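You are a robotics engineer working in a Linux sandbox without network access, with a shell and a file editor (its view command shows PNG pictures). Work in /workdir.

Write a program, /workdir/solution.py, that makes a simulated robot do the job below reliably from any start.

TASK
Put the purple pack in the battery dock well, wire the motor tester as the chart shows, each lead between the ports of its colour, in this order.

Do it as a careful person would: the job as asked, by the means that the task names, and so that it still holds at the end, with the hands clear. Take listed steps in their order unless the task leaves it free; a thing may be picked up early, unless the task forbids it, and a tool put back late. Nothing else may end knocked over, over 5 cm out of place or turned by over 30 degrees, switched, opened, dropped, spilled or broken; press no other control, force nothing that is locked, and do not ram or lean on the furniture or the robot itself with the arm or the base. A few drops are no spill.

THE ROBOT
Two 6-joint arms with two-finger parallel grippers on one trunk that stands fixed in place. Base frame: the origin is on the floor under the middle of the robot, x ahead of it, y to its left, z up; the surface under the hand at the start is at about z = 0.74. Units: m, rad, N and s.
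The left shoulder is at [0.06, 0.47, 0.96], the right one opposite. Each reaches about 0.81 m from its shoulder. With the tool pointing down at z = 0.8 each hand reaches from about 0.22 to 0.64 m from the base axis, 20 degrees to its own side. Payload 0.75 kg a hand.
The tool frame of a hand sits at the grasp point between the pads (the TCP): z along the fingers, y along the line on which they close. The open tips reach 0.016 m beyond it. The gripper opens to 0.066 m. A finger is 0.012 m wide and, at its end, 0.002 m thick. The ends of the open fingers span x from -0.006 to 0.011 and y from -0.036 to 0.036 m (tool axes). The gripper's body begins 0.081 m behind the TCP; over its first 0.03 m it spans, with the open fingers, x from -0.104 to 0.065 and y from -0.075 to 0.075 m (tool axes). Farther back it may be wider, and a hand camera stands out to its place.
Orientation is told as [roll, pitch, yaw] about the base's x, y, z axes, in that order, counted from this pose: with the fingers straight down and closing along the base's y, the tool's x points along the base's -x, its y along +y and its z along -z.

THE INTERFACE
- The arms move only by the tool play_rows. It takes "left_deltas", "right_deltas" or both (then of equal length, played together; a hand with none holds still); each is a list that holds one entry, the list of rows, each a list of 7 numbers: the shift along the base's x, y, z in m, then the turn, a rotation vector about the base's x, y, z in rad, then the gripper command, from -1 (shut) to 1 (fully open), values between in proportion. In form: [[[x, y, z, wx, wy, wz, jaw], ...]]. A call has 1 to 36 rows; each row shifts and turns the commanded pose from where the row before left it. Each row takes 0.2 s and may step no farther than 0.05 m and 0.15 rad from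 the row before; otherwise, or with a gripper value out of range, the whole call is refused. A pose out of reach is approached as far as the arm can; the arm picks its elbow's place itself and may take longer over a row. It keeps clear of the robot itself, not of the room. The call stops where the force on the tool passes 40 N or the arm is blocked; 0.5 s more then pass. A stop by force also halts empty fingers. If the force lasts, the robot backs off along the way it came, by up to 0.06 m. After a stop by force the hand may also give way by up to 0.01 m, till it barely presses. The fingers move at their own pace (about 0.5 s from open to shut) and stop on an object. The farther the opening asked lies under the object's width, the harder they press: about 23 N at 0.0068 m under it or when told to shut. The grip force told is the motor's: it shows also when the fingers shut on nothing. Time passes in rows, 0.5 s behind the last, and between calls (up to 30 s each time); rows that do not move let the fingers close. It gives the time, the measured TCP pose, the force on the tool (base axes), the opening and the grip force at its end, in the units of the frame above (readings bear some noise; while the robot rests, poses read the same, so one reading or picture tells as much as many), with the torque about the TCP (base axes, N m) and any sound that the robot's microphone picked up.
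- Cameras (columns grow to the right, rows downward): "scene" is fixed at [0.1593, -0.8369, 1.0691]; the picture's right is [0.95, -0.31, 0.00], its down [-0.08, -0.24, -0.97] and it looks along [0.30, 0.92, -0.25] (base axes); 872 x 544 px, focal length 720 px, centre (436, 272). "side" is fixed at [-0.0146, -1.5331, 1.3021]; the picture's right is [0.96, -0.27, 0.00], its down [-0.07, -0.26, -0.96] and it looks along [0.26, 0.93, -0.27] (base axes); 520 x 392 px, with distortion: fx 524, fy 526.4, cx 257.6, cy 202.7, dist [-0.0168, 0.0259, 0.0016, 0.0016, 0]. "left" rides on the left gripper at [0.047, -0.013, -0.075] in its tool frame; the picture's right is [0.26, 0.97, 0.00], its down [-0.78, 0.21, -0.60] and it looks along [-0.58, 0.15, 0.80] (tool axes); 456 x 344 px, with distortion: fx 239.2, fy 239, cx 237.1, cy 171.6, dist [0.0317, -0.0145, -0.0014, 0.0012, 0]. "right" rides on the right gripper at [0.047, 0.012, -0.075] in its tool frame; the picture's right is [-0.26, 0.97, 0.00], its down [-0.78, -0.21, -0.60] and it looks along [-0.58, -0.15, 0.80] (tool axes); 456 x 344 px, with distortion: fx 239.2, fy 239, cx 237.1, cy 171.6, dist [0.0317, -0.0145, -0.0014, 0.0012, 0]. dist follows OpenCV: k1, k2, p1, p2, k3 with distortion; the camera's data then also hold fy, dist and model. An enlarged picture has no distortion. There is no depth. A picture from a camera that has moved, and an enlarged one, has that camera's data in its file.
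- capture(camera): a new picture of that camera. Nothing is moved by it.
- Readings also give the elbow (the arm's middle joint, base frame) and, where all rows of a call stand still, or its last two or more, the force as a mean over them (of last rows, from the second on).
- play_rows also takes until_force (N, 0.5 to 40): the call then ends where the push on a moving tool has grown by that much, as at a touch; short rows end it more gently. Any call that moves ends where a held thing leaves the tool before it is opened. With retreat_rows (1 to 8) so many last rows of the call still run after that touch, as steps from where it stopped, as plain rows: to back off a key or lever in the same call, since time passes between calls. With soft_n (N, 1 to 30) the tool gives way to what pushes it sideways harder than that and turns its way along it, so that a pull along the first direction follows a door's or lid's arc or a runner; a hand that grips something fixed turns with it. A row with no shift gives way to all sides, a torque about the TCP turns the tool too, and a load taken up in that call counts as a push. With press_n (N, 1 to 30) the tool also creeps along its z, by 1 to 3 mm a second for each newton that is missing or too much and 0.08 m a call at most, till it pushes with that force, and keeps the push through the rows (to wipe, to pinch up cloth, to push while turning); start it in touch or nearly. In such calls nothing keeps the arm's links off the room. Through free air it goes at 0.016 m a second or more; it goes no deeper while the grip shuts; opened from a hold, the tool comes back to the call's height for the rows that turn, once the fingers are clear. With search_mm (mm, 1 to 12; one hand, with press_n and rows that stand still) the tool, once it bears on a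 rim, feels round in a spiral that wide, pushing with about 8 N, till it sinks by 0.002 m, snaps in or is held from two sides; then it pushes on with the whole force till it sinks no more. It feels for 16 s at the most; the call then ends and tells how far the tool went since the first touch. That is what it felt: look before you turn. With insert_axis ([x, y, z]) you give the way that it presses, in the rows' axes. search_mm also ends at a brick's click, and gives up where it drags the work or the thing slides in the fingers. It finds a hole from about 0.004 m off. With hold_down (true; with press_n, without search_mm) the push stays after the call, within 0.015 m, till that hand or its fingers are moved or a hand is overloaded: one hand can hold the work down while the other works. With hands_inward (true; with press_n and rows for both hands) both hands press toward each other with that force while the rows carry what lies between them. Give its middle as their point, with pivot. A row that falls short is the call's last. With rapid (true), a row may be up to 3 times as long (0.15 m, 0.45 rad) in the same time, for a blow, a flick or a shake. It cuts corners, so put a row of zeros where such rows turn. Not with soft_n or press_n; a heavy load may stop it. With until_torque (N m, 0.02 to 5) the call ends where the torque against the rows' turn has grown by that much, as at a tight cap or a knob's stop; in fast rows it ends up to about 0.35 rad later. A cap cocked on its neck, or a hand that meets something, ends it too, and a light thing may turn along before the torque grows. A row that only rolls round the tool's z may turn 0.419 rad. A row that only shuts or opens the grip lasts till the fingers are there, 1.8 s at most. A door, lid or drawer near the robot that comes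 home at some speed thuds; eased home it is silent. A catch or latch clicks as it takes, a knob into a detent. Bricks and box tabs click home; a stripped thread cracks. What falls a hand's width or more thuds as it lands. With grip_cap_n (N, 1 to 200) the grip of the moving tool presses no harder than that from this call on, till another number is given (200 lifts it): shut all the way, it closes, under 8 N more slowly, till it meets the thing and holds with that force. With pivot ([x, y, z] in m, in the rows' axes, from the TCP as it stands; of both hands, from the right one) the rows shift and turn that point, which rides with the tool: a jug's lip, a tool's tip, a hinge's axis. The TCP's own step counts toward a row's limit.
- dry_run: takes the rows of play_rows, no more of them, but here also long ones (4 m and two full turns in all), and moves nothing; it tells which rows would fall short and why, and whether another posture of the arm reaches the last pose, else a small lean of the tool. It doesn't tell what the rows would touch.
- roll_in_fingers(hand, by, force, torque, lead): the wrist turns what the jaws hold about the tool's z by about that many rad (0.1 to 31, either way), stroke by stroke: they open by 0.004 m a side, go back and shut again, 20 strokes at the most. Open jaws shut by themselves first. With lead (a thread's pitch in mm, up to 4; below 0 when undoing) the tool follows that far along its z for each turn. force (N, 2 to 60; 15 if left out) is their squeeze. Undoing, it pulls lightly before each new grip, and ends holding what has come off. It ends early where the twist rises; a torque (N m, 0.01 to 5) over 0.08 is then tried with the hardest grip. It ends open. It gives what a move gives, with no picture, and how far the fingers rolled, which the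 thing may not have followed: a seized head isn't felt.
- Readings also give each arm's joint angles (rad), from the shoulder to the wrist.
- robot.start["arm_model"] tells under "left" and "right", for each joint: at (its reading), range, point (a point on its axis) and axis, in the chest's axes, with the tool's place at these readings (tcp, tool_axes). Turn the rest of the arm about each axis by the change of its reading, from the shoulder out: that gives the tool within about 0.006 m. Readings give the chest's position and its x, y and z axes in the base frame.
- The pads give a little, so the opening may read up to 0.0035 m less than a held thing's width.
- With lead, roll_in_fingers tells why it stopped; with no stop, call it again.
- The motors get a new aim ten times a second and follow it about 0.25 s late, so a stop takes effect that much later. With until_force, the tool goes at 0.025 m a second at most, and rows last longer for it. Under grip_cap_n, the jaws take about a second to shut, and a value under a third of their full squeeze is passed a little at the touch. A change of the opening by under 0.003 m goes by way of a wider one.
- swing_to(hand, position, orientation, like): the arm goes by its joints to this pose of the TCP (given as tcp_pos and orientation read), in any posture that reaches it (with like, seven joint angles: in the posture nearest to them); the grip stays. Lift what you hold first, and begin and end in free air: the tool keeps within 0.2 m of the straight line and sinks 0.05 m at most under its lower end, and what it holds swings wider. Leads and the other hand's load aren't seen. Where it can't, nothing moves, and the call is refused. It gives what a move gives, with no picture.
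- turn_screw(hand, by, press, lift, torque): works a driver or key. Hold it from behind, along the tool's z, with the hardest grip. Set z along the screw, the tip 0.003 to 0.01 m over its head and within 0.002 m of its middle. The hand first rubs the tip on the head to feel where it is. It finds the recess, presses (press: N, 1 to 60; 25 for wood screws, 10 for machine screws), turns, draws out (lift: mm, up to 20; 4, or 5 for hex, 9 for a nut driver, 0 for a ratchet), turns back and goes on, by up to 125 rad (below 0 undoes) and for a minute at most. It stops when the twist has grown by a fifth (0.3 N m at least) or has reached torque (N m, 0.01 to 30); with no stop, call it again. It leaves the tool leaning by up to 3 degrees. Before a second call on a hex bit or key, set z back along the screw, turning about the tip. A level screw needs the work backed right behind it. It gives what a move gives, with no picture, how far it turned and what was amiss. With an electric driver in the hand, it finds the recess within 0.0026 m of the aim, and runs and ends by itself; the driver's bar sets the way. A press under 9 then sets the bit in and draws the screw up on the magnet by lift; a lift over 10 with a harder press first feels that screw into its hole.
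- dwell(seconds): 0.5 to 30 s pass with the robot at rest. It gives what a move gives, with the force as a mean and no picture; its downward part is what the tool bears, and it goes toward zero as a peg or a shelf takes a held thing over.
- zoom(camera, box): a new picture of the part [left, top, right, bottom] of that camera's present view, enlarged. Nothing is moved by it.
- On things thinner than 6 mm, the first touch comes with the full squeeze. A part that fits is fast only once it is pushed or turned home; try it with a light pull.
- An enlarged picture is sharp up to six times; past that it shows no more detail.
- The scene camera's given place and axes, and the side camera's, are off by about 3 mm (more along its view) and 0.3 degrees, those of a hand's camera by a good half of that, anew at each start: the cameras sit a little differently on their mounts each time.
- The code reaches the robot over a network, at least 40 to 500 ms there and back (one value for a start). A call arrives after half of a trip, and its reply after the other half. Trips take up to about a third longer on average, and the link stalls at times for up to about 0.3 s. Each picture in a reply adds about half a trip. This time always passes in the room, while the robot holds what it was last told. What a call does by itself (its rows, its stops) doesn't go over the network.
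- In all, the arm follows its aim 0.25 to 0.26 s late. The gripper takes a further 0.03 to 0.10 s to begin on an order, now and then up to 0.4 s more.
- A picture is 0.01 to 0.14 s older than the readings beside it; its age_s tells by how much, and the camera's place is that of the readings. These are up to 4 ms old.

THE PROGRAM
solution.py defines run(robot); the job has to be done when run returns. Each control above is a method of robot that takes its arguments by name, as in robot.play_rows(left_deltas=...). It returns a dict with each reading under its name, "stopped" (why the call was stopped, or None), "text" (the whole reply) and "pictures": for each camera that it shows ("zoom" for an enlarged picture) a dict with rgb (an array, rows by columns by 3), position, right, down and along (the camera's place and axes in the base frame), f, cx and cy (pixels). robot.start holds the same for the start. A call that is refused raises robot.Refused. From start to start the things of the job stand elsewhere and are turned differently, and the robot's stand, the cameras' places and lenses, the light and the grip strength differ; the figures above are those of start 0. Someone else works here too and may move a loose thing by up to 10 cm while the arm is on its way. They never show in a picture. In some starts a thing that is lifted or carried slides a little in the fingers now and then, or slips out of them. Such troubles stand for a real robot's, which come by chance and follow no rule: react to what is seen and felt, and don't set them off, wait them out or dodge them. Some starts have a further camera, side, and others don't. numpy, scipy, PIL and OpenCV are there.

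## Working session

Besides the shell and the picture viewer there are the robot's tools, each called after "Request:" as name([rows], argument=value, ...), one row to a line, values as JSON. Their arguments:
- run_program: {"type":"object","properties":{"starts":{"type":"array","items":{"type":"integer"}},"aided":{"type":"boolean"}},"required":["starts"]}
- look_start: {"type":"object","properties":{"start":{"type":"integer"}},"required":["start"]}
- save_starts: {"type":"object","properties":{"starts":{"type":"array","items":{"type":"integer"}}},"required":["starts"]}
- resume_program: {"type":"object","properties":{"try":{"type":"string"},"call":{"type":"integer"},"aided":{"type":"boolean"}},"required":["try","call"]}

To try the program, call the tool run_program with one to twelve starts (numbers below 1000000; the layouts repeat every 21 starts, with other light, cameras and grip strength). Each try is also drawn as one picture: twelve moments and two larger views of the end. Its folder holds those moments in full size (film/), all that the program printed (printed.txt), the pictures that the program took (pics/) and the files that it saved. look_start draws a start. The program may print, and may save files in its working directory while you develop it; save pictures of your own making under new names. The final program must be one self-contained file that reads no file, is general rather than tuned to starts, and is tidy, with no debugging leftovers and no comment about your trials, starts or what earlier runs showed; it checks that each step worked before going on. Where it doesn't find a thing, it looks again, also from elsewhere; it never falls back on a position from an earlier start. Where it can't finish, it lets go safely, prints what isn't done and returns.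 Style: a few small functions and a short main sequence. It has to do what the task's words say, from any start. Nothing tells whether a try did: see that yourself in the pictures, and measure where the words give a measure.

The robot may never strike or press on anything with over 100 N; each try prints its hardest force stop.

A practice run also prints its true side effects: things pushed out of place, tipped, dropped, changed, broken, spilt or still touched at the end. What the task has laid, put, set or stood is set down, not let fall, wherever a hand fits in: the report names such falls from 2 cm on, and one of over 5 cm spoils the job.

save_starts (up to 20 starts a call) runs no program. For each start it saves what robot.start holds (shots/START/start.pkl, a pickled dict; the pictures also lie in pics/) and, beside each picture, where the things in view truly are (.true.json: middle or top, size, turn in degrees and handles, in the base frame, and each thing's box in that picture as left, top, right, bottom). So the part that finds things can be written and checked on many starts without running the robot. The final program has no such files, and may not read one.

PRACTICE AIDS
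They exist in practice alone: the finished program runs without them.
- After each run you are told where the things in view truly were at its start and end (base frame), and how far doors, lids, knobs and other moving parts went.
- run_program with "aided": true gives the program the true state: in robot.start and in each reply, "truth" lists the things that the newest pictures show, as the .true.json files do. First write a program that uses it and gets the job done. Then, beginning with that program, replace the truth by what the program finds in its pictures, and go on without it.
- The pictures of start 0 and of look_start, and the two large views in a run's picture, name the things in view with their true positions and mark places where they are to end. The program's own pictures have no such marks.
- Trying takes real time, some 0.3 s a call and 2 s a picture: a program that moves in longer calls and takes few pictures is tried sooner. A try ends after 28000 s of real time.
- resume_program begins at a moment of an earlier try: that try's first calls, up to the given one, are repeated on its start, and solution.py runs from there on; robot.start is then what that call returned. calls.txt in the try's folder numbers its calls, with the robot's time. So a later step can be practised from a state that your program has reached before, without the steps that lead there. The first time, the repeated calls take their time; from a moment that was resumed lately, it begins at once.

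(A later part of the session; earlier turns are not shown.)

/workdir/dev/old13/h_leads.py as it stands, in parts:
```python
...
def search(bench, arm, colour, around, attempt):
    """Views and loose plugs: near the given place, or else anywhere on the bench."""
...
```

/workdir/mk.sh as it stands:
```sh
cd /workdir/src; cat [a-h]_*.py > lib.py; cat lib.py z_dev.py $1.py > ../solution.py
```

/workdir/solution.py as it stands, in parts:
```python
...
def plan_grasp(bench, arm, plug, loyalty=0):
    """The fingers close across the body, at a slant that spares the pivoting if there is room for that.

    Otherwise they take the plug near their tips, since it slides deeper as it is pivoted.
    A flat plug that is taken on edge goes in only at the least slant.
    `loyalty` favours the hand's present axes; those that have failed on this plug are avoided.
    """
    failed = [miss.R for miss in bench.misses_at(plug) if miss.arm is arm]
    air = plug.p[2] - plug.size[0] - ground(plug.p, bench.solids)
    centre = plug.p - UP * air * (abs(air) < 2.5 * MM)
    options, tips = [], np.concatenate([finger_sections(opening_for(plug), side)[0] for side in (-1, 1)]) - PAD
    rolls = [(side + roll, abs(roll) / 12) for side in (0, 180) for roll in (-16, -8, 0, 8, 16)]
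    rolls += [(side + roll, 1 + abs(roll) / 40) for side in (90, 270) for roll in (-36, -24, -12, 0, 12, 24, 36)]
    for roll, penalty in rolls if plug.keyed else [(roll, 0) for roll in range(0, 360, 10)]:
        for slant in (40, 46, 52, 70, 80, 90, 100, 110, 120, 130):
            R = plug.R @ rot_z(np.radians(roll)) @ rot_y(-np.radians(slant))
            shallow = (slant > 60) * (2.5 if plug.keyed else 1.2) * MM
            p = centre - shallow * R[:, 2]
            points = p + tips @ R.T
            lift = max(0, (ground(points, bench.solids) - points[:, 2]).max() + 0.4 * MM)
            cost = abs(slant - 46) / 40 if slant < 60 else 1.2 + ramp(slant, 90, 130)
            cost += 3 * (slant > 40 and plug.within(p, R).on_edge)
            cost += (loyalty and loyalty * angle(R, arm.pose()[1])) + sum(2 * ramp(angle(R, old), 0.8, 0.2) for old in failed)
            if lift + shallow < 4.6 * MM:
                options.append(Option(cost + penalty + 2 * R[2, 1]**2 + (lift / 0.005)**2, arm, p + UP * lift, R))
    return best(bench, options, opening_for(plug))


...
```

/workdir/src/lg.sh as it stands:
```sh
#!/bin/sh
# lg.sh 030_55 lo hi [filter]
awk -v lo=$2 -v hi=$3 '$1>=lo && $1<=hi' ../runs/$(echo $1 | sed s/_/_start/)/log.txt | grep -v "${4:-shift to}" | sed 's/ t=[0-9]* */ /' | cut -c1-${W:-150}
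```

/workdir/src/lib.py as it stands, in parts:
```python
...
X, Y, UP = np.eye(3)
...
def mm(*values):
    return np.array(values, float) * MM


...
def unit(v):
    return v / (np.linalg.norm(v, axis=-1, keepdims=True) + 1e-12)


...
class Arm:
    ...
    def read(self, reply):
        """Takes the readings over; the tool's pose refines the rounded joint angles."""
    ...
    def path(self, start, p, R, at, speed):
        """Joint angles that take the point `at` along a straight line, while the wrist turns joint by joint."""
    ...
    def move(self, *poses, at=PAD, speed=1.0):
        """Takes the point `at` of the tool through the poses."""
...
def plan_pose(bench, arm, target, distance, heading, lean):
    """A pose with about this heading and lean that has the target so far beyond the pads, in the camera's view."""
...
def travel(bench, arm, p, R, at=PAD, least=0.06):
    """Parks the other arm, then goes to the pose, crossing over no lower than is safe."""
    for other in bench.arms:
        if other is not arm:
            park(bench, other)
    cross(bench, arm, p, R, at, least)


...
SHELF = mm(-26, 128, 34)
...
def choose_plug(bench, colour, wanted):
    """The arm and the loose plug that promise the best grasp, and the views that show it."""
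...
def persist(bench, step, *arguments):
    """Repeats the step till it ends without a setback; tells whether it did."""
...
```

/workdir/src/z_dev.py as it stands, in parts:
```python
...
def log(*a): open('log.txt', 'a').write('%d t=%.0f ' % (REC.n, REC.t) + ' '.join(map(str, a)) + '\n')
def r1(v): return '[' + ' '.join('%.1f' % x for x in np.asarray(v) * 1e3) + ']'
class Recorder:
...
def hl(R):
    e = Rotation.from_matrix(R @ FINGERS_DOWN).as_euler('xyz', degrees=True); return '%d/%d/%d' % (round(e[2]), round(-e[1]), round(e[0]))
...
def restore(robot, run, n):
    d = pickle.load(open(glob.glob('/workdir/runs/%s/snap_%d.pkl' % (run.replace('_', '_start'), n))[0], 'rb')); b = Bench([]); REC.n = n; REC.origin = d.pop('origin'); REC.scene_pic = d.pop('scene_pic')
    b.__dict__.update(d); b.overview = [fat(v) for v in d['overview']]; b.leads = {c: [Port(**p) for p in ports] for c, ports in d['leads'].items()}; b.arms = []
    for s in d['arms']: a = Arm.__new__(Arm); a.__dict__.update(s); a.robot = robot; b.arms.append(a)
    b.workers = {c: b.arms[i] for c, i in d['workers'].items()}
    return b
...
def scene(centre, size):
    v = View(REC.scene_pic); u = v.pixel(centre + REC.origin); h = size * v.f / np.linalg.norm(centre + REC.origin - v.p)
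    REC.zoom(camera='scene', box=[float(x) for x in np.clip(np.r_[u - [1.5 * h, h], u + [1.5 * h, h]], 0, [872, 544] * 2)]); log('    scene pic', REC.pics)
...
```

```bash
cd /workdir/src; cat > t_wstat.py <<'E'
import glob,re,sys,os
for d in sorted(glob.glob('/workdir/runs/03*')):
    f=d+'/log.txt'
    if not os.path.exists(f): continue
    L=open(f).read().split('\n')
    try:
        i=next(k for k,l in enumerate(L) if '== PLUG white tester' in l); j=next(k for k,l in enumerate(L) if '== PLUG white motor' in l)
    except StopIteration: continue
    a=L[i:j]; k=next((k for k,l in enumerate(L[j+1:]) if '== PLUG' in l),len(L)); b=L[j:j+1+k]
    piv=sum('plan_pivot' in l for l in a)
    g=[l for l in a if 'grasp plan' in l]; fit=[l for l in a if ' fit ' in l]
    ins=[l for l in a if 'look' in l][-1]
    f2=[l for l in b if ' fit ' in l]
    print(d[-12:].replace('start',''), 'piv',piv, re.sub(r'.*fit \[.*?\]','',fit[-1]).split(' err')[0] if fit else '', '| g', g[-1].split('] ')[-1] if g else '', '| ins', re.search(r'\] (\S+) gap',ins)[1], '|| ', re.sub(r'.*fit ','',f2[-1]).split(' err')[0] if f2 else '')
E
python3 t_wstat.py
```

```text
/030_49 piv 1  az79 dip1 s0.53 roll42 | g -97/-19/13 slant 70 | ins 0/39/0 ||  [-28.6 124.9 38.6] az-173 dip-2 s0.50 roll0
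/030_53 piv 2  az-100 dip0 s0.57 roll11 | g 78/-38/-3 slant 52 | ins -1/55/0 ||  [-83.4 129.3 19.8] az-166 dip43 s0.61 roll32
/030_55 piv 1  az97 dip-0 s0.53 roll-1 | g -83/0/1 slant 90 | ins 0/52/0 ||  [-23.0 124.1 38.6] az-175 dip-3 s0.61 roll2
/030_56 piv 0  az86 dip2 s0.53 roll-3 | g -92/-36/3 slant 52 | ins 1/55/-1 ||  [-14.2 110.2 43.5] az-155 dip-2 s0.50 roll86
/030_57 piv 1  az85 dip2 s0.55 roll-2 | g -95/2/2 slant 90 | ins 0/51/-1 ||  [-36.6 126.5 38.6] az-176 dip-0 s0.63 roll0
/030_58 piv 1  az96 dip-4 s0.55 roll-2 | g -85/6/2 slant 100 | ins 1/50/-1 ||  [-97.5 163.6 11.8] az-176 dip24 s0.64 roll12
/030_59 piv 1  az87 dip-3 s0.53 roll-1 | g -93/17/1 slant 110 | ins 0/53/0 ||  [-31.7 130.7 39.2] az-179 dip1 s0.57 roll1
/030_60 piv 1  az91 dip2 s0.49 roll42 | g -87/-7/12 slant 80 | ins -1/47/0 ||  [-31.9 123.8 38.9] az-174 dip-2 s0.61 roll0
/030_61 piv 1  az90 dip-1 s0.51 roll-0 | g -90/-1/0 slant 90 | ins -1/56/0 ||  [-32.0 123.7 38.7] az-175 dip0 s0.61 roll1
/030_62 piv 1  az98 dip-3 s0.53 roll4 | g -82/7/4 slant 100 | ins 0/53/0 ||  [-26.5 123.3 38.6] az-175 dip-2 s0.64 roll1
/032_57 piv 2  az-176 dip4 s0.60 roll-1 | g 4/24/2 slant 110 | ins 0/48/0 ||  
/032_59 piv 1  az141 dip73 s0.20 roll5 | g 91/19/-9 slant 46 | ins 1/47/-2 ||  [-87.1 149.4 16.4] az-171 dip41 s0.66 roll1
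/032_62 piv 2  az-143 dip-2 s0.55 roll1 | g 37/-2/-9 slant 90 | ins 1/48/0 ||  
/033_63 piv 1  az92 dip1 s0.53 roll-6 | g -88/1/6 slant 90 | ins 1/46/-2 ||  [-42.1 126.4 38.8] az-175 dip-0 s0.65 roll1
/033_64 piv 1  az114 dip-1 s0.56 roll-1 | g -66/-1/1 slant 90 | ins -1/52/0 ||  [-42.0 123.2 38.9] az-172 dip0 s0.59 roll2
/033_65 piv 2  az96 dip0 s0.49 roll-2 | g -84/0/2 slant 90 | ins 0/53/-1 ||  [-79.8 121.5 24.1] az-161 dip46 s0.46 roll14
/033_66 piv 2  az93 dip-3 s0.49 roll-5 | g -88/7/5 slant 100 | ins -1/53/0 ||  [-30.9 128.2 38.8] az-177 dip-2 s0.70 roll2
/033_67 piv 1  az96 dip-2 s0.44 roll-1 | g -85/18/2 slant 110 | ins 1/56/-1 ||  [-80.1 124.6 23.6] az-163 dip38 s0.56 roll33
/033_68 piv 1  az88 dip-2 s0.49 roll41 | g -88/-21/14 slant 70 | ins 0/49/-1 ||  [-37.3 122.3 40.0] az-173 dip-4 s0.52 roll0
/033_69 piv 1  az121 dip-1 s0.53 roll-2 | g -59/-1/2 slant 90 | ins 1/55/-1 ||  [-43.6 120.1 39.1] az-172 dip-1 s0.57 roll5
/033_70 piv 1  az79 dip1 s0.56 roll-4 | g -99/-19/5 slant 70 | ins 0/46/0 ||  [-26.8 121.4 38.9] az-172 dip-2 s0.59 roll2
/033_71 piv 0  az92 dip-2 s0.48 roll42 | g -79/-39/16 slant 52 | ins -1/52/-1 ||  [-13.8 101.9 42.0] az-153 dip-2 s0.46 roll87
/033_72 piv 3  az95 dip-1 s0.49 roll-2 | g -85/-1/2 slant 90 | ins 0/48/0 ||  [-24.2 127.9 39.0] az-177 dip-0 s0.55 roll0
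/033_73 piv 1  az91 dip-4 s0.50 roll-2 | g -89/16/2 slant 110 | ins -1/56/1 ||  [-44.3 121.0 38.8] az-174 dip-0 s0.59 roll1
/033_80 piv 1  az87 dip5 s0.57 roll41 | g -91/-5/12 slant 80 | ins -1/41/0 ||  [-99.2 160.4 10.5] az-177 dip20 s0.60 roll10Traceback (most recent call last):
  File "/workdir/src/t_wstat.py", line 12, in <module>
    ins=[l for l in a if 'look' in l][-1]
        ~~~~~~~~~~~~~~~~~~~~~~~~~~~~~^^^^
IndexError: list index out of range
```

```bash
cd /workdir/src; sed -i "s/ins=\[l for l in a if 'look' in l\]\[-1\]/ins=([l for l in a if 'look' in l] or ['] ? gap'])[-1]/; s#runs/03\*#runs/0[23]*#" t_wstat.py; python3 t_wstat.py 2>&1 | grep -v '/03[0-3]' | cut -c1-170
```

```text
s/020_1 piv 1  az113 dip-0 s0.53 roll-1 | g -67/-10/1 slant 80 | ins 4/51/-3 ||  [-29.9 123.4 38.9] az-176 dip0 s0.57 roll1
s/020_2 piv 1  az95 dip2 s0.43 roll42 | g -85/2/12 slant 90 | ins 4/46/-3 ||  [-35.3 124.9 39.6] az-176 dip-0 s0.51 roll1
s/020_4 piv 1  az96 dip-3 s0.50 roll-1 | g -84/17/1 slant 110 | ins 3/49/-3 ||  [-79.5 124.8 23.6] az-165 dip38 s0.60 roll33
s/020_8 piv 1  az94 dip-11 s0.40 roll42 | g -82/-30/12 slant 70 | ins 4/35/-2 ||  [-35.6 135.8 40.5] az178 dip-5 s0.52 roll-1
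s/024_0 piv 1  az93 dip-3 s0.49 roll-1 | g -87/-3/1 slant 90 | ins -1/54/0 ||  [-105.0 211.8 30.0] az171 dip50 s0.23 roll6
s/024_2 piv 2  az94 dip-6 s0.42 roll46 | g -86/-6/8 slant 90 | ins 0/45/-1 ||  [-35.6 125.6 39.7] az-176 dip-0 s0.55 roll0
/025_45 piv 1  az93 dip-4 s0.50 roll4 | g -88/6/4 slant 100 | ins 0/51/0 ||  [-25.1 126.2 39.1] az-176 dip-3 s0.54 roll0
/025_47 piv 1  az87 dip-0 s0.45 roll-2 | g -93/0/2 slant 90 | ins -1/57/0 ||  [-26.7 123.8 39.6] az-175 dip-4 s0.56 roll1
/025_48 piv 1  az121 dip-1 s0.55 roll-1 | g -59/-1/1 slant 90 | ins 0/52/0 ||  [-31.2 129.1 39.1] az-178 dip-0 s0.65 roll1
/025_49 piv 0  az78 dip1 s0.52 roll41 | g -92/-36/16 slant 52 | ins 0/54/0 ||  [-0.6 121.3 41.9] az-162 dip1 s0.53 roll89
/025_51 piv 1  az95 dip-1 s0.47 roll55 | g -85/-1/1 slant 90 | ins 0/52/0 ||  [-19.7 125.0 38.8] az-174 dip-3 s0.48 roll1
/025_52 piv 1  az92 dip-4 s0.50 roll-1 | g -89/16/1 slant 110 | ins 0/56/0 ||  [-38.2 125.7 38.4] az-177 dip0 s0.57 roll2
/025_53 piv 1  az77 dip1 s0.48 roll-3 | g -103/1/3 slant 90 | ins 1/40/-1 ||  [-80.9 138.8 24.6] az-172 dip36 s0.57 roll18
/025_54 piv 1  az95 dip-4 s0.45 roll-1 | g -85/-14/1 slant 80 | ins 0/53/0 ||  [-18.0 123.5 38.7] az-176 dip-3 s0.58 roll3
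/036_65 piv 0  | g  | ins ? ||  [-103.2 112.9 14.3] az-159 dip32 s0.65 roll-15
/037_63 piv 0  | g  | ins ? ||  
038_212 piv 1  az96 dip-3 s0.49 roll-5 | g -84/-3/5 slant 90 | ins 0/51/0 ||  [-34.6 122.0 39.1] az-173 dip-0 s0.56 roll0
038_213 piv 1  az93 dip-4 s0.54 roll-7 | g -88/6/7 slant 100 | ins 1/51/-1 ||  [-29.7 117.9 39.1] az-172 dip0 s0.54 roll1
038_214 piv 1  az96 dip-3 s0.47 roll-2 | g -85/17/2 slant 110 | ins 0/53/0 ||  [-43.1 125.5 39.0] az-176 dip-0 s0.61 roll1
038_215 piv 0  az87 dip1 s0.47 roll-4 | g -90/-36/5 slant 52 | ins -1/56/1 ||  [-3.9 108.9 42.3] az-156 dip-1 s0.54 roll88
038_216 piv 1  az96 dip-2 s0.49 roll-4 | g -84/-2/4 slant 90 | ins 0/55/-1 ||  [-80.5 132.4 24.2] az-166 dip36 s0.53 roll4
038_217 piv 0  az-100 dip0 s0.58 roll-2 | g 82/-38/3 slant 52 | ins -2/54/1 ||  [16.2 115.9 42.3] az-158 dip-3 s0.46 roll87
038_218 piv 0  az91 dip0 s0.48 roll-0 | g -89/-38/0 slant 52 | ins 0/53/0 ||  [-5.4 104.4 42.0] az-153 dip-5 s0.48 roll85
038_219 piv 2  az95 dip-2 s0.49 roll-3 | g -85/-2/3 slant 90 | ins 0/55/0 ||  [-14.2 121.0 39.2] az-174 dip-3 s0.51 roll-0
038_220 piv 3  az91 dip-4 s0.47 roll-5 | g -90/16/5 slant 110 | ins -1/52/1 ||  [-33.8 127.8 38.8] az-177 dip-0 s0.63 roll1
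038_221 piv 1  az78 dip0 s0.48 roll-1 | g -102/0/1 slant 90 | ins 0/58/0 ||  [-80.3 126.7 23.5] az-166 dip39 s0.58 roll31
038_222 piv 1  az95 dip-5 s0.47 roll-3 | g -85/5/3 slant 100 | ins 0/55/0 ||  [-29.0 119.9 39.1] az-173 dip-1 s0.55 roll0
038_228 piv 1  az91 dip1 s0.47 roll-0 | g -89/1/0 slant 90 | ins 0/52/0 ||  [-33.8 118.5 38.4] az-171 dip-2 s0.68 roll1
```

```bash
cd /workdir/src; W=170 sh lg.sh 038_215 52 92 'shift to\|push\|nudge'; echo; W=170 sh lg.sh 038_228 64 117 'shift to\|push\|nudge' | tail -32; cat d_arm.py | sed -n 1,238p
```

```text
52 look left pic 17 153 corr [-0.4 -0.2 -0.5] at [-136.9 420.9 184.2] 60/-20/0 gap 66.0
52 == PLUG white tester cpu 3
52 found [-177.3 202.4 5.8] az87 dip6 s0.58 roll0 err [-0.2 0.4 1.8] 6d | [-187.3 -22.4 8.2] az-90 dip2 s0.51 roll0 err [0.6 -0.4 4.2] 3d | [-173.7 121.6 4.2] az-80 dip-0
52 grasp plan left 0.6 [-177.3 202.4 8.3] -93/-38/0 slant 46
52 grasp plan right 0.6 [-177.3 202.4 8.2] -93/-32/0 slant 52
52 grasp plan left 0.2 [-187.3 -22.4 8.3] 90/-36/0 slant 52
52 grasp plan right 0.2 [-187.3 -22.4 8.3] 90/-36/0 slant 52
52 chosen left [-177.3 202.4 5.8]
52 grasp plan left 0.6 [-177.3 202.4 8.3] -93/-38/0 slant 46
54 look left pic 18 185 corr [-0.1 -0.2 0.4] at [-186.1 208.6 105.6] -28/0/0 gap 66.0
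54 found [-185.2 203.7 30.8] az93 dip-16 s0.52 roll-0 err [-8.1 1.7 26.8] 18d | [-179.2 204.1 11.2] az-89 dip12 s0.46 roll0 err [-2.1 2.1 7.2] 167d | [-181.8 161.1 15.5] 
54 grasp plan left 0.6 [-177.3 202.4 8.3] -93/-38/0 slant 46
56 look left pic 19 82 corr [-0.3 -0.0 0.6] at [-177.8 167.3 52.4] -93/-38/0 gap 25.9
56 found [-178.5 201.3 7.9] az88 dip0 s0.61 roll0 err [-1.4 -0.7 3.9] 1d
56 fit [-177.2 202.0 4.8] az87 dip4 s0.46 roll-6 err [-0.1 -0.0 0.8] 4d
56 grasp plan left 1.5 [-177.2 202.0 8.7] -94/-34/-2 slant 52
58 look left pic 20 25 corr [0.3 -0.1 -0.0] at [-177.4 190.4 23.9] -94/-34/-2 gap 25.9
58 found [-178.2 202.4 7.0] az89 dip1 s0.62 roll0 err [-1.1 0.4 3.0] 2d
58 fit [-177.4 201.9 4.5] az87 dip1 s0.47 roll-4 err [-0.3 -0.1 0.5] 1d
58 grasp plan left 1.4 [-177.4 201.9 9.3] -90/-36/5 slant 52
63 grip 0 gap 15.0 [-177.8 201.1 9.6]
65 look left pic 21 27 corr [0.1 0.0 -0.0] at [-179.1 203.4 43.4] -90/-37/4 gap 14.9
65 held [-0.4 0.0 17.8] slant 55 yaw -0.8 s0.47 tip err [0.9 0.6 -3.6] true slant 55
69 look left pic 22 56 corr [0.2 -0.3 0.0] at [-5.5 212.4 80.2] -3/55/1 gap 14.9
71 look left pic 23 30 corr [-0.0 0.3 -0.3] at [37.4 214.4 77.1] -3/54/2 gap 14.9
72 look left pic 24 13 corr [-0.0 -0.0 -0.1] at [37.4 214.3 77.0] -3/54/2 gap 14.9
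72 held [1.8 -1.1 15.1] slant 56 yaw -0.5 s0.38 tip err [0.0 0.3 -0.3] true slant 55
74 look left pic 25 16 corr [0.1 -0.2 0.1] at [42.1 213.1 69.1] -1/56/1 gap 14.9
74 held [2.5 -0.2 14.5] slant 55 yaw -0.4 s0.37 tip err [0.1 0.8 -0.4] true slant 56
81 IN HOLE [0.4 0.5 -3.6]
86 ! {'heard': 'snap'}
86 HOME 9.5 [-0.1 0.5 -8.8]
89 grip 23 gap 23.3 [42.6 214.6 46.9]
90 == PLUG white motor cpu 9
92 look left pic 26 205 corr [0.8 0.6 -0.8] at [-46.7 170.2 174.6] -75/15/0 gap 65.9

66 look left pic 19 199 corr [-0.1 -0.2 0.1] at [-171.3 175.7 106.9] -25/0/0 gap 66.0
66 found [-169.8 171.7 26.5] az93 dip-9 s0.53 roll0 err [-5.9 1.7 22.5] 9d | [-164.9 134.1 5.2] az-95 dip0 s0.16 roll-0 err [-0.9 -35.9 1.2] 173d | [-70.5 76.5 18.8] az-1
66 grasp plan left 0.5 [-163.9 171.7 8.3] -90/-38/0 slant 46
68 look left pic 20 92 corr [-0.1 -0.1 0.6] at [-163.4 137.7 52.7] -90/-37/0 gap 25.9
68 found [-163.1 170.0 6.6] az88 dip1 s0.61 roll0 err [0.8 0.0 2.6] 4d
68 fit [-163.6 170.5 6.8] az91 dip1 s0.48 roll44 err [0.4 0.5 2.8] 2d
68 grasp plan left 6.6 [-164.0 170.6 9.1] -89/1/10 slant 90
70 look left pic 21 16 corr [0.1 -0.3 -0.1] at [-168.1 170.9 28.0] -90/1/10 gap 25.9
70 found [-163.7 170.7 5.3] az91 dip1 s0.58 roll0 err [0.2 0.7 1.3] 2d | [-173.0 184.1 37.5] az57 dip59 s0.19 roll0 err [-9.0 14.1 33.5] 65d
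70 fit [-163.8 170.4 4.3] az91 dip1 s0.47 roll-0 err [0.1 0.4 0.3] 1d
70 grasp plan left 1.9 [-163.8 170.4 7.3] -89/1/0 slant 90
75 grip 0 gap 15.2 [-162.1 168.5 8.4]
77 look left pic 22 21 corr [-0.0 0.0 -0.0] at [-162.4 167.4 42.8] -89/1/1 gap 15.2
77 held [3.5 0.4 15.6] slant 91 yaw -0.2 s0.45 tip err [0.2 -0.7 -1.2] true slant 91
77 plan_pivot 0.0 [-75.4 100.0 29.0] 0/5/0
79 look left pic 23 55 corr [-0.2 -0.2 0.1] at [-80.1 98.9 51.2] 0/5/0 gap 15.1
82 grip 0 gap 15.6 [-80.1 101.8 47.5]
90 grip 0 gap 15.0 [-77.4 98.7 24.6]
92 look left pic 24 30 corr [0.0 0.1 -0.1] at [-97.8 99.3 62.4] 0/5/0 gap 15.0
92 held [5.1 -0.6 12.1] slant 49 yaw 0.3 s0.47 tip err [-0.4 -0.4 -0.1] true slant 50
96 look left pic 25 55 corr [0.1 0.1 0.2] at [2.2 212.1 82.7] 1/49/0 gap 15.0
98 look left pic 26 30 corr [-0.1 -0.1 -0.1] at [47.2 213.0 80.7] 1/49/0 gap 15.0
99 look left pic 27 False corr [0.0 0.0 0.0] at [47.2 213.0 80.7] 1/49/0 gap 15.0
99 held [5.2 -1.5 12.5] slant 52 yaw 0.3 s0.52 tip err [-0.2 0.4 0.1] true slant 53
101 look left pic 28 14 corr [0.0 -0.1 0.0] at [47.4 214.8 69.8] 0/52/0 gap 15.0
101 held [5.6 -1.1 12.1] slant 53 yaw 0.2 s0.52 tip err [-0.6 -0.2 0.0] true slant 53
107 IN HOLE [-0.5 -0.0 -2.9]
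111 ! {'heard': 'snap'}
111 HOME 7.0 [-0.3 0.1 -9.0]
114 grip 23 gap 22.8 [45.5 214.2 46.7]
115 == PLUG white motor cpu 9
117 look left pic 29 209 corr [0.6 0.2 -0.2] at [-39.3 133.3 182.5] -75/0/0 gap 66.1
# ---------------------------------------------------------------- the arms

LOWEST = np.array([-3.0, -1.7, 0.42, -2.9, 0.17, -3.0])
HIGHEST = np.array([3.0, 1.2, 3.0, 2.9, 2.1, 3.0])
STIFFNESS = np.array([43, 265, 227, 10.4, 37.1, 10.4])
PAD = mm(3.5, 0, 10.4)
FULL_OPENING = 66 * MM
# A finger's cross sections, from its tip up: z, least x, greatest x and thickness.
FINGER = mm((16.5, -1.5, 8.5, 2), (-20, -22.5, 16, 19), (-38, -29, 26, 30), (-70, -27, 22, 40))


def sag(q):
    """By how much the joints hang below their command."""
    hand, fore = (rot_y(q[1] + q[2]) @ rot_z(q[3]) @ rot_y(q[4]))[0, 2], np.sin(q[1] + q[2])
    return mm(0, -16 * np.sin(q[1] + KINK) - 11.5 * fore - hand, -9 * fore - 2 * hand, 0, 2 * np.cos(q[3]) * hand, 0)


def slack(load):
    """By how much friction makes the joints trail their command."""
    return mm(4.5, 6.4, 8, 3, 3.5, 5) + [0, 0.3, 0, 0, 0, 0] * np.abs(load)


def finger_sections(gap, side):
    return np.array([[(x, side * (gap / 2 + y), z) for x, y in ((x0, 0), (x1, 0), (x1, thick), (x0, thick))]
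                     for z, x0, x1, thick in FINGER])


def mask_fingers(view, gap):
    for side in (-1, 1):
        sections = finger_sections(gap - 1.2 * MM, side)
        for pair in zip(sections, sections[1:]):
            hull = cv2.convexHull(np.int32(view.pixel(np.concatenate(pair))))
            cv2.fillConvexPoly(view.free, hull, 0)
            cv2.polylines(view.free, [hull], True, 0, 4)


class Arm:
    """One arm, moved in the bench frame.

    `errors` is estimated from the pictures: the six joints' offsets, the camera's shift
    and turn on its mount, and the base's place in the bench frame.
    """

    def __init__(self, robot, name, origin):
        self.robot, self.name, self.side = robot, name, -1 if name == "left" else 1
        self.errors = np.r_[np.zeros(12), -origin]
        self.covariance = np.diag(np.repeat([0.01, 0.04, 0.0025, 0.003, 0.007], 3)**2)
        self.opening, self.held, self.parked = FULL_OPENING, None, False
        self.trail, self.heard, self.fixes = np.zeros((2, 6)), set(), 0
        self.lens = robot.start["pictures"][name]
        self.read(robot.start)
        self.last_seen = self.q
        self.take_command()

    def take_command(self):
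        """Sets the commanded pose outright, as the rows only ever tell changes of it."""
        self.load = sag(self.q)
        self.command, self.ways = self.q + self.load, np.zeros(6)
        p, R = self.aim = self.nominal(self.command)
        angles = Rotation.from_matrix(R @ FINGERS_DOWN).as_euler("xyz")
        with contextlib.suppress(self.robot.Refused):
            self.read(self.robot.swing_to(hand=self.name, position=p.tolist(), orientation=angles.tolist(),
                                          like=np.insert(self.command, 2, 0).tolist()))

    def read(self, reply):
        """Takes the readings over; the tool's pose refines the rounded joint angles."""
        self.reply, self.gap = reply, reply[self.name + "_finger_gap"]
        self.heard |= {word for word in ("snap", "pop") if word in str(reply.get("heard"))}
        q = np.delete(reply[self.name + "_joint angles"], 2)
        R = Rotation.from_euler("xyz", reply[self.name + "_orientation"]).as_matrix() @ FINGERS_DOWN
        weight = np.repeat([10, 2.5], 3)
        J = jacobian(self.nominal, q) * weight[:, None]
        miss = difference((np.array(reply[self.name + "_tcp_pos"]), R), self.nominal(q)) * weight
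        self.q = q + np.linalg.solve(J.T @ J + np.eye(6), J.T @ miss)

    def nominal(self, q):
        return forward(q, self.side)

    def pose(self, at=PAD, q=None, errors=None):
        """Where the point `at` of the tool truly is, and the tool's axes."""
        errors = self.errors if errors is None else errors
        p, R = self.nominal((self.q if q is None else q) + errors[:6])
        return p + errors[12:] + R @ at, R

    def solve(self, p, R, at=PAD):
        q = inverse(p - R @ at - self.errors[12:], R, self.side)
        return np.clip(q - self.errors[:6], LOWEST, HIGHEST)

    def look(self, close=False, calibrate=True):
        """A picture from the hand's camera, placed in the bench frame; `close` enlarges the fingertips."""
        size = np.array(self.lens["rgb"].shape[1::-1] * 2, float)
        box = size * ([0.25, 0.08, 0.75, 0.58] if close else [0, 0, 1, 1])
        view = View(self.robot.zoom(camera=self.name, box=box.tolist())["pictures"]["zoom"])
        told = view.within(*self.nominal(self.q))

        def camera(errors):
            p, R = self.pose(told.p + errors[6:9], errors=errors)
            return p, R @ rot(errors[9:12]) @ told.R

        view.p, view.R = camera(self.errors)
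        mask_fingers(view.within(*self.pose(np.zeros(3))), self.gap)
        view.located = calibrate and self.calibrate(view, jacobian(camera, self.errors))
        view.p, view.R = camera(self.errors)
        view.hand, view.tool = self.name, self.pose(np.zeros(3))
        return view

    def calibrate(self, view, H):
        """One Kalman step on the errors, from where the bench appears in the view."""
        self.covariance[:6, :6] += np.eye(6) * 0.0012**2 * np.clip(np.abs(self.q - self.last_seen).max(), 0.1, 1)
        self.last_seen = self.q
        noise = np.diag(np.repeat([0.0003, 0.001], 3)**2)
        S = H @ self.covariance @ H.T + noise
        score, p, R, covariance = locate(view, BENCH, SOLIDS, 2 * S)
        if score < (25 if self.fixes < 3 else 10):
            return False
        self.fixes += 1
        gain = self.covariance @ H.T @ np.linalg.inv(S)
        left = np.linalg.inv(np.linalg.inv(covariance + noise) + np.linalg.inv(S))
        self.errors = self.errors + gain @ difference((p, R), (view.p, view.R))
        self.covariance = self.covariance - gain @ (S - left) @ gain.T
        return True

    def send(self, commands, rest=0, **options):
        """Plays the joint commands as rows."""
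        rows, jaw = [], float(2 * self.opening / FULL_OPENING - 1)
        for self.command in commands:
            step = difference(self.nominal(self.command), self.aim)
            count = int(max(np.linalg.norm(step[:3]) / 0.049, np.linalg.norm(step[3:]) / 0.149)) + 1
            step = np.round(step / count, 4)
            rows += [[*step.tolist(), jaw]] * count
            self.aim = self.aim[0] + count * step[:3], rot(count * step[3:]) @ self.aim[1]
        rows += [[0, 0, 0, 0, 0, 0, jaw]] * rest
        for first in range(0, len(rows), 36):
            self.read(self.robot.play_rows(**{self.name + "_deltas": [rows[first:first + 36]]}, **options))
            stop = self.reply["stopped"]
            if stop:
                self.take_command()
                raise Setback(stop)

    def grip(self, opening, **options):
        self.opening = opening
        self.send([], 1, **options)

    def path(self, start, p, R, at, speed):
        """Joint angles that take the point `at` along a straight line, while the wrist turns joint by joint."""
        goal = self.solve(p, R, at)
        a, b = self.pose(at, start)[0], self.pose(at, goal)[0]
        n = int(max(np.linalg.norm(b - a) / 0.04, np.abs(goal - start).max() / 0.13) / speed) + 1
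        path = []
        for t in np.r_[0.35, 1:n, n - 0.35, n] / n if n > 1 else [1]:
            between = start + (goal - start) * t
            q = self.solve(a + (b - a) * t, self.pose(at, between)[1], at)
            path.append(q if np.abs(q - between).max() < 0.7 else between)
        return path

    def follow(self, path, at=PAD, push=None, toward=-UP):
        """Leads the joints by their sag and friction, and by what a push (N) takes.

        In free air, with no push given, it learns how far each joint trails either way.
        """
        lag, commands = self.command - path[0] - self.load, []
        for a, b in zip(path, path[1:]):
            self.load, way = sag(b), np.sign(np.round(b - a, 5))
            if push:
                self.load = self.load + push * toward @ jacobian(lambda q: self.pose(at, q), b)[:3] / STIFFNESS
            edges = self.trail + np.outer([-1, 1], slack(self.load))
            middle, band = edges.mean(0), (edges[1] - edges[0]) / 2
            lag = middle + np.where(way != 0, way * band, np.clip(lag - middle, -0.7 * band, 0.7 * band))
            self.ways = np.where(way != 0, way, self.ways)
            commands.append(b + self.load + lag)
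        self.send(commands)
        if push is None:
            short, far = (path[-1] - self.q) * [1, 1, 1, 0, 0, 0], np.abs(path[-1] - path[0]).max() > 0.1
            gain = np.where(way == [[-1], [1]], 0.6, 0.4 * far * (way != 0))
            limit = 0.4 * slack(self.load) + 0.004
            self.trail = np.clip(self.trail + gain * short, -limit, limit)

    def move(self, *poses, at=PAD, speed=1.0):
        """Takes the point `at` of the tool through the poses."""
        path, self.parked = [self.q], False
        for p, R in poses:
            path += self.path(path[-1], p, R, at, speed)
        self.follow(path, at)
        if np.linalg.norm(difference(self.nominal(self.q), self.nominal(path[-1])) * np.repeat([1, 0.5], 3)) > 0.016:
            self.take_command()

    def nudge(self, p, R, at=PAD, push=None, toward=-UP):
        """A small step toward the pose. The big joints turn back only where that is worth their uncertain play."""
        weight, plans = np.array([1, 1, 0.6, 0.03, 0.03, 0.03]), []
        J = jacobian(lambda q: self.pose(at, q), self.q) * weight[:, None]
        miss = difference((p, R), self.pose(at)) * weight
        for moving in itertools.product((0, 1), (0, 1), (0, 1), [1], [1], [1]):
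            step = np.linalg.solve((J * moving).T @ (J * moving) + np.eye(6) * 0.005**2, (J * moving).T @ miss)
            step *= np.abs(step) > 4e-4
            doubt = slack(self.load) * np.where(step * self.ways > 0, 0.04, 0.2) * (step != 0)
            plans.append((np.sum((J @ step - miss)**2) + np.sum((J * doubt)**2), step))
        self.follow([self.q, self.q + min(plans, key=lambda plan: plan[0])[1]], at, push, toward)

    def settle(self, p, R, at=PAD, tolerance=MM, tries=4, push=None):
        for _ in range(tries):
            if np.linalg.norm((self.pose(at)[0] - p) * [1, 1, 0.6]) > tolerance:
                self.nudge(p, R, at, push)

    def shift(self, p, at):
        """Takes the point `at` to p and leaves the commanded orientation alone; exact while no joint turns back."""
        self.send([inverse(self.aim[0] + p - self.pose(at)[0], self.aim[1], self.side)])

    def outward(self, p):
        """The level direction from the shoulder to the point."""
        return unit((p - self.errors[12:] - shoulder(self.side)) * [1, 1, 0])

    def descend(self, p, R, at):
        """Comes down to the pose on a slope, along which each joint keeps turning one way."""
        outward = self.outward(p)
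        slope = [(p + (outward + self.side * np.cross(UP, outward)) * aside + UP * height, R)
                 for aside, height in mm((4.5, 11), (2.6, 6), (1.3, 3.5), (0.4, 1.5), (0, 0))]
        self.move(*slope[:2], at=at, speed=0.5)
        for point, _ in slope[2:]:
            self.shift(point, at)

    def back_off(self, distance):
        p, R = self.pose()
        self.move((p - R[:, 2] * distance, R), speed=0.5)

    def lift(self, height):
        p, R = self.pose()
        self.move((p + UP * height, R), speed=0.5)

    def touch_down(self):
        """Lowers the hand till something bears it."""
        for _ in range(45):
            p, R = self.pose()
            self.nudge(p - UP * 5 * MM, R, push=1)
            if self.pose()[0][2] > p[2] - MM:
                break
        self.nudge(*self.pose(), push=0)
```

```bash
cd /workdir/src; cat x10.py; echo ------; cat x11.py; echo -----; cat see.py sub.py raw.py; ls ../runs/038_start215 | head -30; cat ../dev/resume.txt
```

```text
def run(robot):
    name, n, count = open('/workdir/dev/resume.txt').read().split()
    robot = Recorder(robot); bench = restore(robot, name, int(n)); todo = len(bench.missing) - int(count)
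    for _ in range(8):
        lead = bench.leads[bench.missing[0].colour]
        if not persist(bench, wire_next): return
        if all(port.filled for port in lead) or not any(port.done for port in lead): persist(bench, inspect, lead)
        if len(bench.missing) <= todo: break
    for arm in bench.arms: persist(bench, park, arm)
------
def run(robot):
    name, n, *which = open('/workdir/dev/resume.txt').read().split()
    robot = Recorder(robot); bench = restore(robot, name, int(n))
    for w in which:
        c, k = w.split(':'); port = bench.leads[c][int(k)]; port.high, port.retries = True, 1
        for _ in range(8):
            lead = bench.leads[bench.missing[0].colour]
            if not persist(bench, wire_next): return
            if all(port.filled for port in lead) or not any(port.done for port in lead): persist(bench, inspect, lead)
            if port.done: break
    for arm in bench.arms: persist(bench, park, arm)
-----
"""see.py run pics [cols] [scale]: pictures with the last fit (yellow), finds (magenta) and bench model (cyan)"""
from tools import *
d=sys.argv[1]; pics=[]
for t in sys.argv[2].split(','):
    a=t.split('-'); pics+=range(int(a[0]),int(a[-1])+1)
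cols=int(sys.argv[3]) if len(sys.argv)>3 else 4; k=float(sys.argv[4]) if len(sys.argv)>4 else 1
R=records(d); files=picfiles(d); V={r['pic']:r['view'] for r in R if r['kind']=='view'}; ims=[]
for n in pics:
    if n not in V:
        im=cv2.imread(files[n-1]); im=cv2.resize(im,(int(456*k),int(456*k*im.shape[0]/im.shape[1]))); cv2.putText(im,str(n),(3,14),0,.5,(0,255,255),1); ims.append(im); continue
    v=mkview(V[n],files); im=cv2.resize(show(v,gamma=.85),None,fx=k,fy=k,interpolation=cv2.INTER_CUBIC if k>1 else cv2.INTER_AREA)
    m=BENCH[(BENCH[:,2]>.03)]; m=m[v.shows(m[:,:3])]
    for u in v.pixel(m[:,:3]): cv2.circle(im,tuple(int(round(x)) for x in (u+.5)*k-.5),0,(255,255,0),-1)
    for r in R:
        if r['kind']=='found' and r['pics'][-1]==n or r['kind']=='found' and len(r['pics'])==2 and n in r['pics']:
            for p in r['plugs'][:1]: draw(im,v,Plug(*p),(255,0,255),k)
        if r['kind']=='fit' and r['pics'][-1]==n: draw(im,v.within(*v.tool) if r['local'] else v,Plug(*r['plug']),k=k)
    ims.append(im)
mont(ims,'/workdir/v/a.png',cols)
def sub(f,a,b):
    s=open(f).read(); assert s.count(a)==1,(f,a,s.count(a)); open(f,'w').write(s.replace(a,b))
"""raw.py run pics cols scale: the plain pictures of a run"""
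import sys,glob,cv2,numpy as np
sys.path.insert(0,'/workdir'); from mont import mont
d='/workdir/runs/'+sys.argv[1].replace('_','_start'); files=sorted(glob.glob(d+'/pics/*zoom.png'),key=lambda f:int(f.split('/')[-1].split('_')[0])); pics=[]
for t in sys.argv[2].split(','):
    a=t.split('-'); pics+=[int(a[0])-10**4] if t[0]=='~' and 0 else range(int(a[0]),int(a[-1])+1)
ims=[]
for n in pics:
    im=cv2.imread(files[n-1]); im=np.uint8(255*(im/255.)**.8); im=cv2.resize(im,None,fx=float(sys.argv[4]),fy=float(sys.argv[4]),interpolation=cv2.INTER_AREA); cv2.putText(im,str(n),(3,14),0,.5,(0,255,255),1); ims.append(im)
mont(ims,'/workdir/v/a.png',int(sys.argv[3]))
calls.txt
film
film.png
log.txt
pics
printed.txt
rec.pkl
snap_144.pkl
snap_15.pkl
snap_197.pkl
snap_278.pkl
snap_387.pkl
snap_483.pkl
snap_52.pkl
snap_523.pkl
snap_577.pkl
snap_629.pkl
snap_683.pkl
snap_721.pkl
snap_773.pkl
snap_824.pkl
snap_879.pkl
snap_90.pkl
snap_936.pkl
solution.py
033_63 272 orange:0 white:1 white:0 orange:1
```

```bash
cd /workdir/src; cat > x12.py <<'E'
def trail_lead(bench, arm, port):
    landing, side, lean = SHELF, -1, 30
    inward = unit((port.p - landing) * [1, 1, 0])
    high = plan_pose(bench, arm, landing + mm(-10, -48 * side, 225 - 0.7 * lean), 0, 80 * side, lean)
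    low = plan_pose(bench, arm, landing + inward * 0.075 + UP * 0.1, 0, 50 * side, 20 + lean / 2)
    log('high', r1(high.p), hl(high.R), 'low', r1(low.p), hl(low.R))
    travel(bench, arm, high.p, high.R, least=high.p[2])
    for _ in range(4): scene(mm(-30, 170, 130), .15)
    REC.dwell(seconds=2); scene(mm(-30, 170, 130), .15)
    arm.move((high.p - UP * 0.02, high.R), (low.p, low.R), speed=0.5)
    scene(mm(-30, 170, 100), .15)
    bench.hint = np.r_[port.p[:2], landing[2]] - inward * 0.125
def run(robot):
    name, n, count = open('/workdir/dev/resume.txt').read().split()
    robot = Recorder(robot); bench = restore(robot, name, int(n))
    persist(bench, wire_next)
    scene(mm(-30, 170, 100), .15)
    choose_plug(bench, 'white', bench.arms[0])
E
echo "038_215 52 1" > ../dev/resume.txt; sh /workdir/mk.sh x12
```

```text
(no output)
```

Request:
resume_program(try="038_start215", call=52, aided=true)

```text
start 215: the program ran to its end; ended at 160 s after 60 calls; force stops 0; side effects: none; picture: runs/039_start215/film.png
truly, at the start (base frame, m): purple pack middle [0.542, -0.203, 0.752], turned -108.0 degrees; battery dock well top [0.492, -0.102, 0.744], turned -90.0 degrees; blue lead middle [0.377, 0.199, 0.743]; blue plug middle [0.398, 0.313, 0.746], turned -12.0 degrees; blue plug middle [0.35, 0.085, 0.746], turned 168.0 degrees; yellow lead middle [0.39, -0.015, 0.743]; yellow plug middle [0.398, 0.101, 0.746], turned -5.0 degrees; yellow plug middle [0.376, -0.131, 0.746], turned 175.0 degrees; orange lead middle [0.323, 0.281, 0.743]; orange plug middle [0.317, 0.397, 0.746], turned 1.0 degrees; orange plug middle [0.322, 0.164, 0.746], turned -179.0 degrees; white lead middle [0.313, -0.013, 0.743]; white plug middle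 [0.315, 0.102, 0.744], turned -3.0 degrees; white plug middle [0.304, -0.126, 0.744], turned 177.0 degrees; red lead middle [0.27, 0.26, 0.743]; red plug middle [0.261, 0.374, 0.746], turned 3.0 degrees
truly, at the end (base frame, m): purple pack middle [0.493, -0.103, 0.756], turned -90.0 degrees; battery dock well top [0.492, -0.102, 0.744], turned -90.0 degrees; blue lead middle [0.377, 0.199, 0.743]; blue plug middle [0.398, 0.313, 0.746], turned -12.0 degrees; blue plug middle [0.35, 0.085, 0.746], turned 168.0 degrees; yellow lead middle [0.392, -0.015, 0.743]; yellow plug middle [0.398, 0.101, 0.746], turned -5.0 degrees; yellow plug middle [0.376, -0.131, 0.746], turned 170.0 degrees; orange lead middle [0.323, 0.281, 0.743]; orange plug middle [0.317, 0.397, 0.746], turned 1.0 degrees; orange plug middle [0.322, 0.164, 0.746], turned -179.0 degrees; white lead middle [0.54, 0.06, 0.8]; white plug middle [0.54, 0.11, 0.786], turned 90.0 degrees; white plug middle [0.459, 0.022, 0.778], turned 97.0 degrees; red lead middle [0.27, 0.26, 0.743]; red plug middle [0.261, 0.374, 0.746], turned 3.0 degrees
```

```bash
cd /workdir/src; W=170 sh lg.sh 039_215 52 200 'shift to\|push\|nudge' | tail -32; ls ../runs/039_start215/pics | tail -30
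```

```text
67 grip 0 gap 15.4 [-78.7 119.4 49.4]
75 grip 0 gap 15.1 [-77.1 118.5 23.4]
77 look left pic 6 38 corr [0.1 0.2 -0.4] at [-96.9 119.9 63.3] 0/5/0 gap 15.1
77 held [4.2 -0.3 8.9] slant 52 yaw 0.1 s0.49 tip err [-0.1 0.8 0.2] true slant 52
77 high [-36.0 176.0 238.0] -80/30/0 low [23.6 184.3 134.0] -50/35/0
79 scene pic 7
80 scene pic 8
81 scene pic 9
82 scene pic 10
84 scene pic 11
86 scene pic 12
88 look left pic 13 50 corr [0.0 -0.3 0.3] at [3.3 210.9 80.4] 1/51/-1 gap 15.1
90 look left pic 14 30 corr [-0.0 0.3 -0.5] at [47.6 214.3 74.4] 1/51/0 gap 15.1
91 look left pic 15 11 corr [-0.0 -0.1 -0.0] at [47.6 214.2 74.4] 1/51/0 gap 15.1
91 held [4.0 -0.7 8.7] slant 52 yaw 0.1 s0.51 tip err [-0.1 0.4 0.1] true slant 52
93 look left pic 16 17 corr [0.0 -0.2 0.2] at [49.8 210.5 66.4] -1/52/0 gap 15.1
93 held [4.6 -0.0 8.7] slant 52 yaw 0.1 s0.50 tip err [-0.3 0.5 0.5] true slant 52
100 IN HOLE [-0.6 0.4 -4.2]
103 ! {'heard': 'snap'}
103 HOME 7.0 [-0.6 -0.1 -8.6]
106 grip 23 gap 22.9 [48.2 213.3 45.7]
108 scene pic 17
110 look left pic 18 197 corr [0.9 0.6 -0.6] at [-48.6 169.3 174.8] -75/15/0 gap 65.9
112 look left pic 19 185 corr [-0.2 -0.1 0.2] at [-51.0 148.3 162.3] 10/0/-15 gap 65.9
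112 found [-29.7 124.0 39.7] az-170 dip1 s0.56 roll-0 err [1.3 -0.3 1.7] 3d | [-61.0 236.6 8.9] az-176 dip1 s0.23 roll-0 | [-69.1 75.0 21.1] az-87 dip48 s0.23 roll0
112 grasp plan left 1.5 [-30.2 123.9 40.8] 10/11/0 slant 100
112 grasp plan right 1.8 [-30.6 123.8 41.4] 10/21/0 slant 110
112 grasp plan left inf False
112 grasp plan right inf False
112 grasp plan left 2.6 [-69.1 75.0 21.1] 53/10/-33 slant 40
112 grasp plan right 2.3 [-69.1 75.0 21.1] 39/22/-45 slant 40
112 chosen left [-29.7 124.0 39.7]
082_zoom.json
082_zoom.png
095_zoom.json
095_zoom.png
098_zoom.json
098_zoom.png
099_zoom.json
099_zoom.png
100_zoom.json
100_zoom.png
101_zoom.json
101_zoom.png
103_zoom.json
103_zoom.png
106_zoom.json
106_zoom.png
108_zoom.json
108_zoom.png
110_zoom.json
110_zoom.png
112_zoom.json
112_zoom.png
114_zoom.json
114_zoom.png
131_zoom.json
131_zoom.png
133_zoom.json
133_zoom.png
136_zoom.json
136_zoom.png
```

```bash
cd /workdir/src; sh /workdir/mk.sh x12; sed -i 's/for slant in (40, 46, 52, 70, 80, 90, 100, 110, 120, 130):/for slant in (40, 46, 52, 55):/; s/if lift + shallow < 4.6 \* MM/if lift + shallow < 5.2 * MM/' ../solution.py; python3 raw.py 039_215 7-12,17 4 0.55
```

```text
(no output)
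```

Request:
resume_program(try="038_start215", call=52, aided=true)

```text
start 215: the program ran to its end; ended at 232 s after 90 calls; force stops 0; side effects: none; picture: runs/040_start215/film.png
truly, at the start (base frame, m): purple pack middle [0.542, -0.203, 0.752], turned -108.0 degrees; battery dock well top [0.492, -0.102, 0.744], turned -90.0 degrees; blue lead middle [0.377, 0.199, 0.743]; blue plug middle [0.398, 0.313, 0.746], turned -12.0 degrees; blue plug middle [0.35, 0.085, 0.746], turned 168.0 degrees; yellow lead middle [0.39, -0.015, 0.743]; yellow plug middle [0.398, 0.101, 0.746], turned -5.0 degrees; yellow plug middle [0.376, -0.131, 0.746], turned 175.0 degrees; orange lead middle [0.323, 0.281, 0.743]; orange plug middle [0.317, 0.397, 0.746], turned 1.0 degrees; orange plug middle [0.322, 0.164, 0.746], turned -179.0 degrees; white lead middle [0.313, -0.013, 0.743]; white plug middle [0.315, 0.102, 0.744], turned -3.0 degrees; white plug middle [0.304, -0.126, 0.744], turned 177.0 degrees; red lead middle [0.27, 0.26, 0.743]; red plug middle [0.261, 0.374, 0.746], turned 3.0 degrees
truly, at the end (base frame, m): purple pack middle [0.493, -0.103, 0.756], turned -90.0 degrees; battery dock well top [0.492, -0.102, 0.744], turned -90.0 degrees; blue lead middle [0.377, 0.199, 0.743]; blue plug middle [0.398, 0.313, 0.746], turned -12.0 degrees; blue plug middle [0.35, 0.085, 0.746], turned 168.0 degrees; yellow lead middle [0.39, -0.015, 0.743]; yellow plug middle [0.398, 0.101, 0.746], turned -5.0 degrees; yellow plug middle [0.376, -0.131, 0.746], turned 175.0 degrees; orange lead middle [0.323, 0.281, 0.743]; orange plug middle [0.317, 0.397, 0.746], turned 1.0 degrees; orange plug middle [0.322, 0.164, 0.746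], turned -179.0 degrees; white lead middle [0.56, 0.084, 0.795]; white plug middle [0.507, 0.013, 0.779], turned -48.0 degrees; white plug middle [0.54, 0.111, 0.786], turned 90.0 degrees; red lead middle [0.27, 0.26, 0.743]; red plug middle [0.261, 0.374, 0.746], turned 3.0 degrees
Setback in wire_next: no pose to grasp from
Setback in wire_next: no pose to grasp from
```

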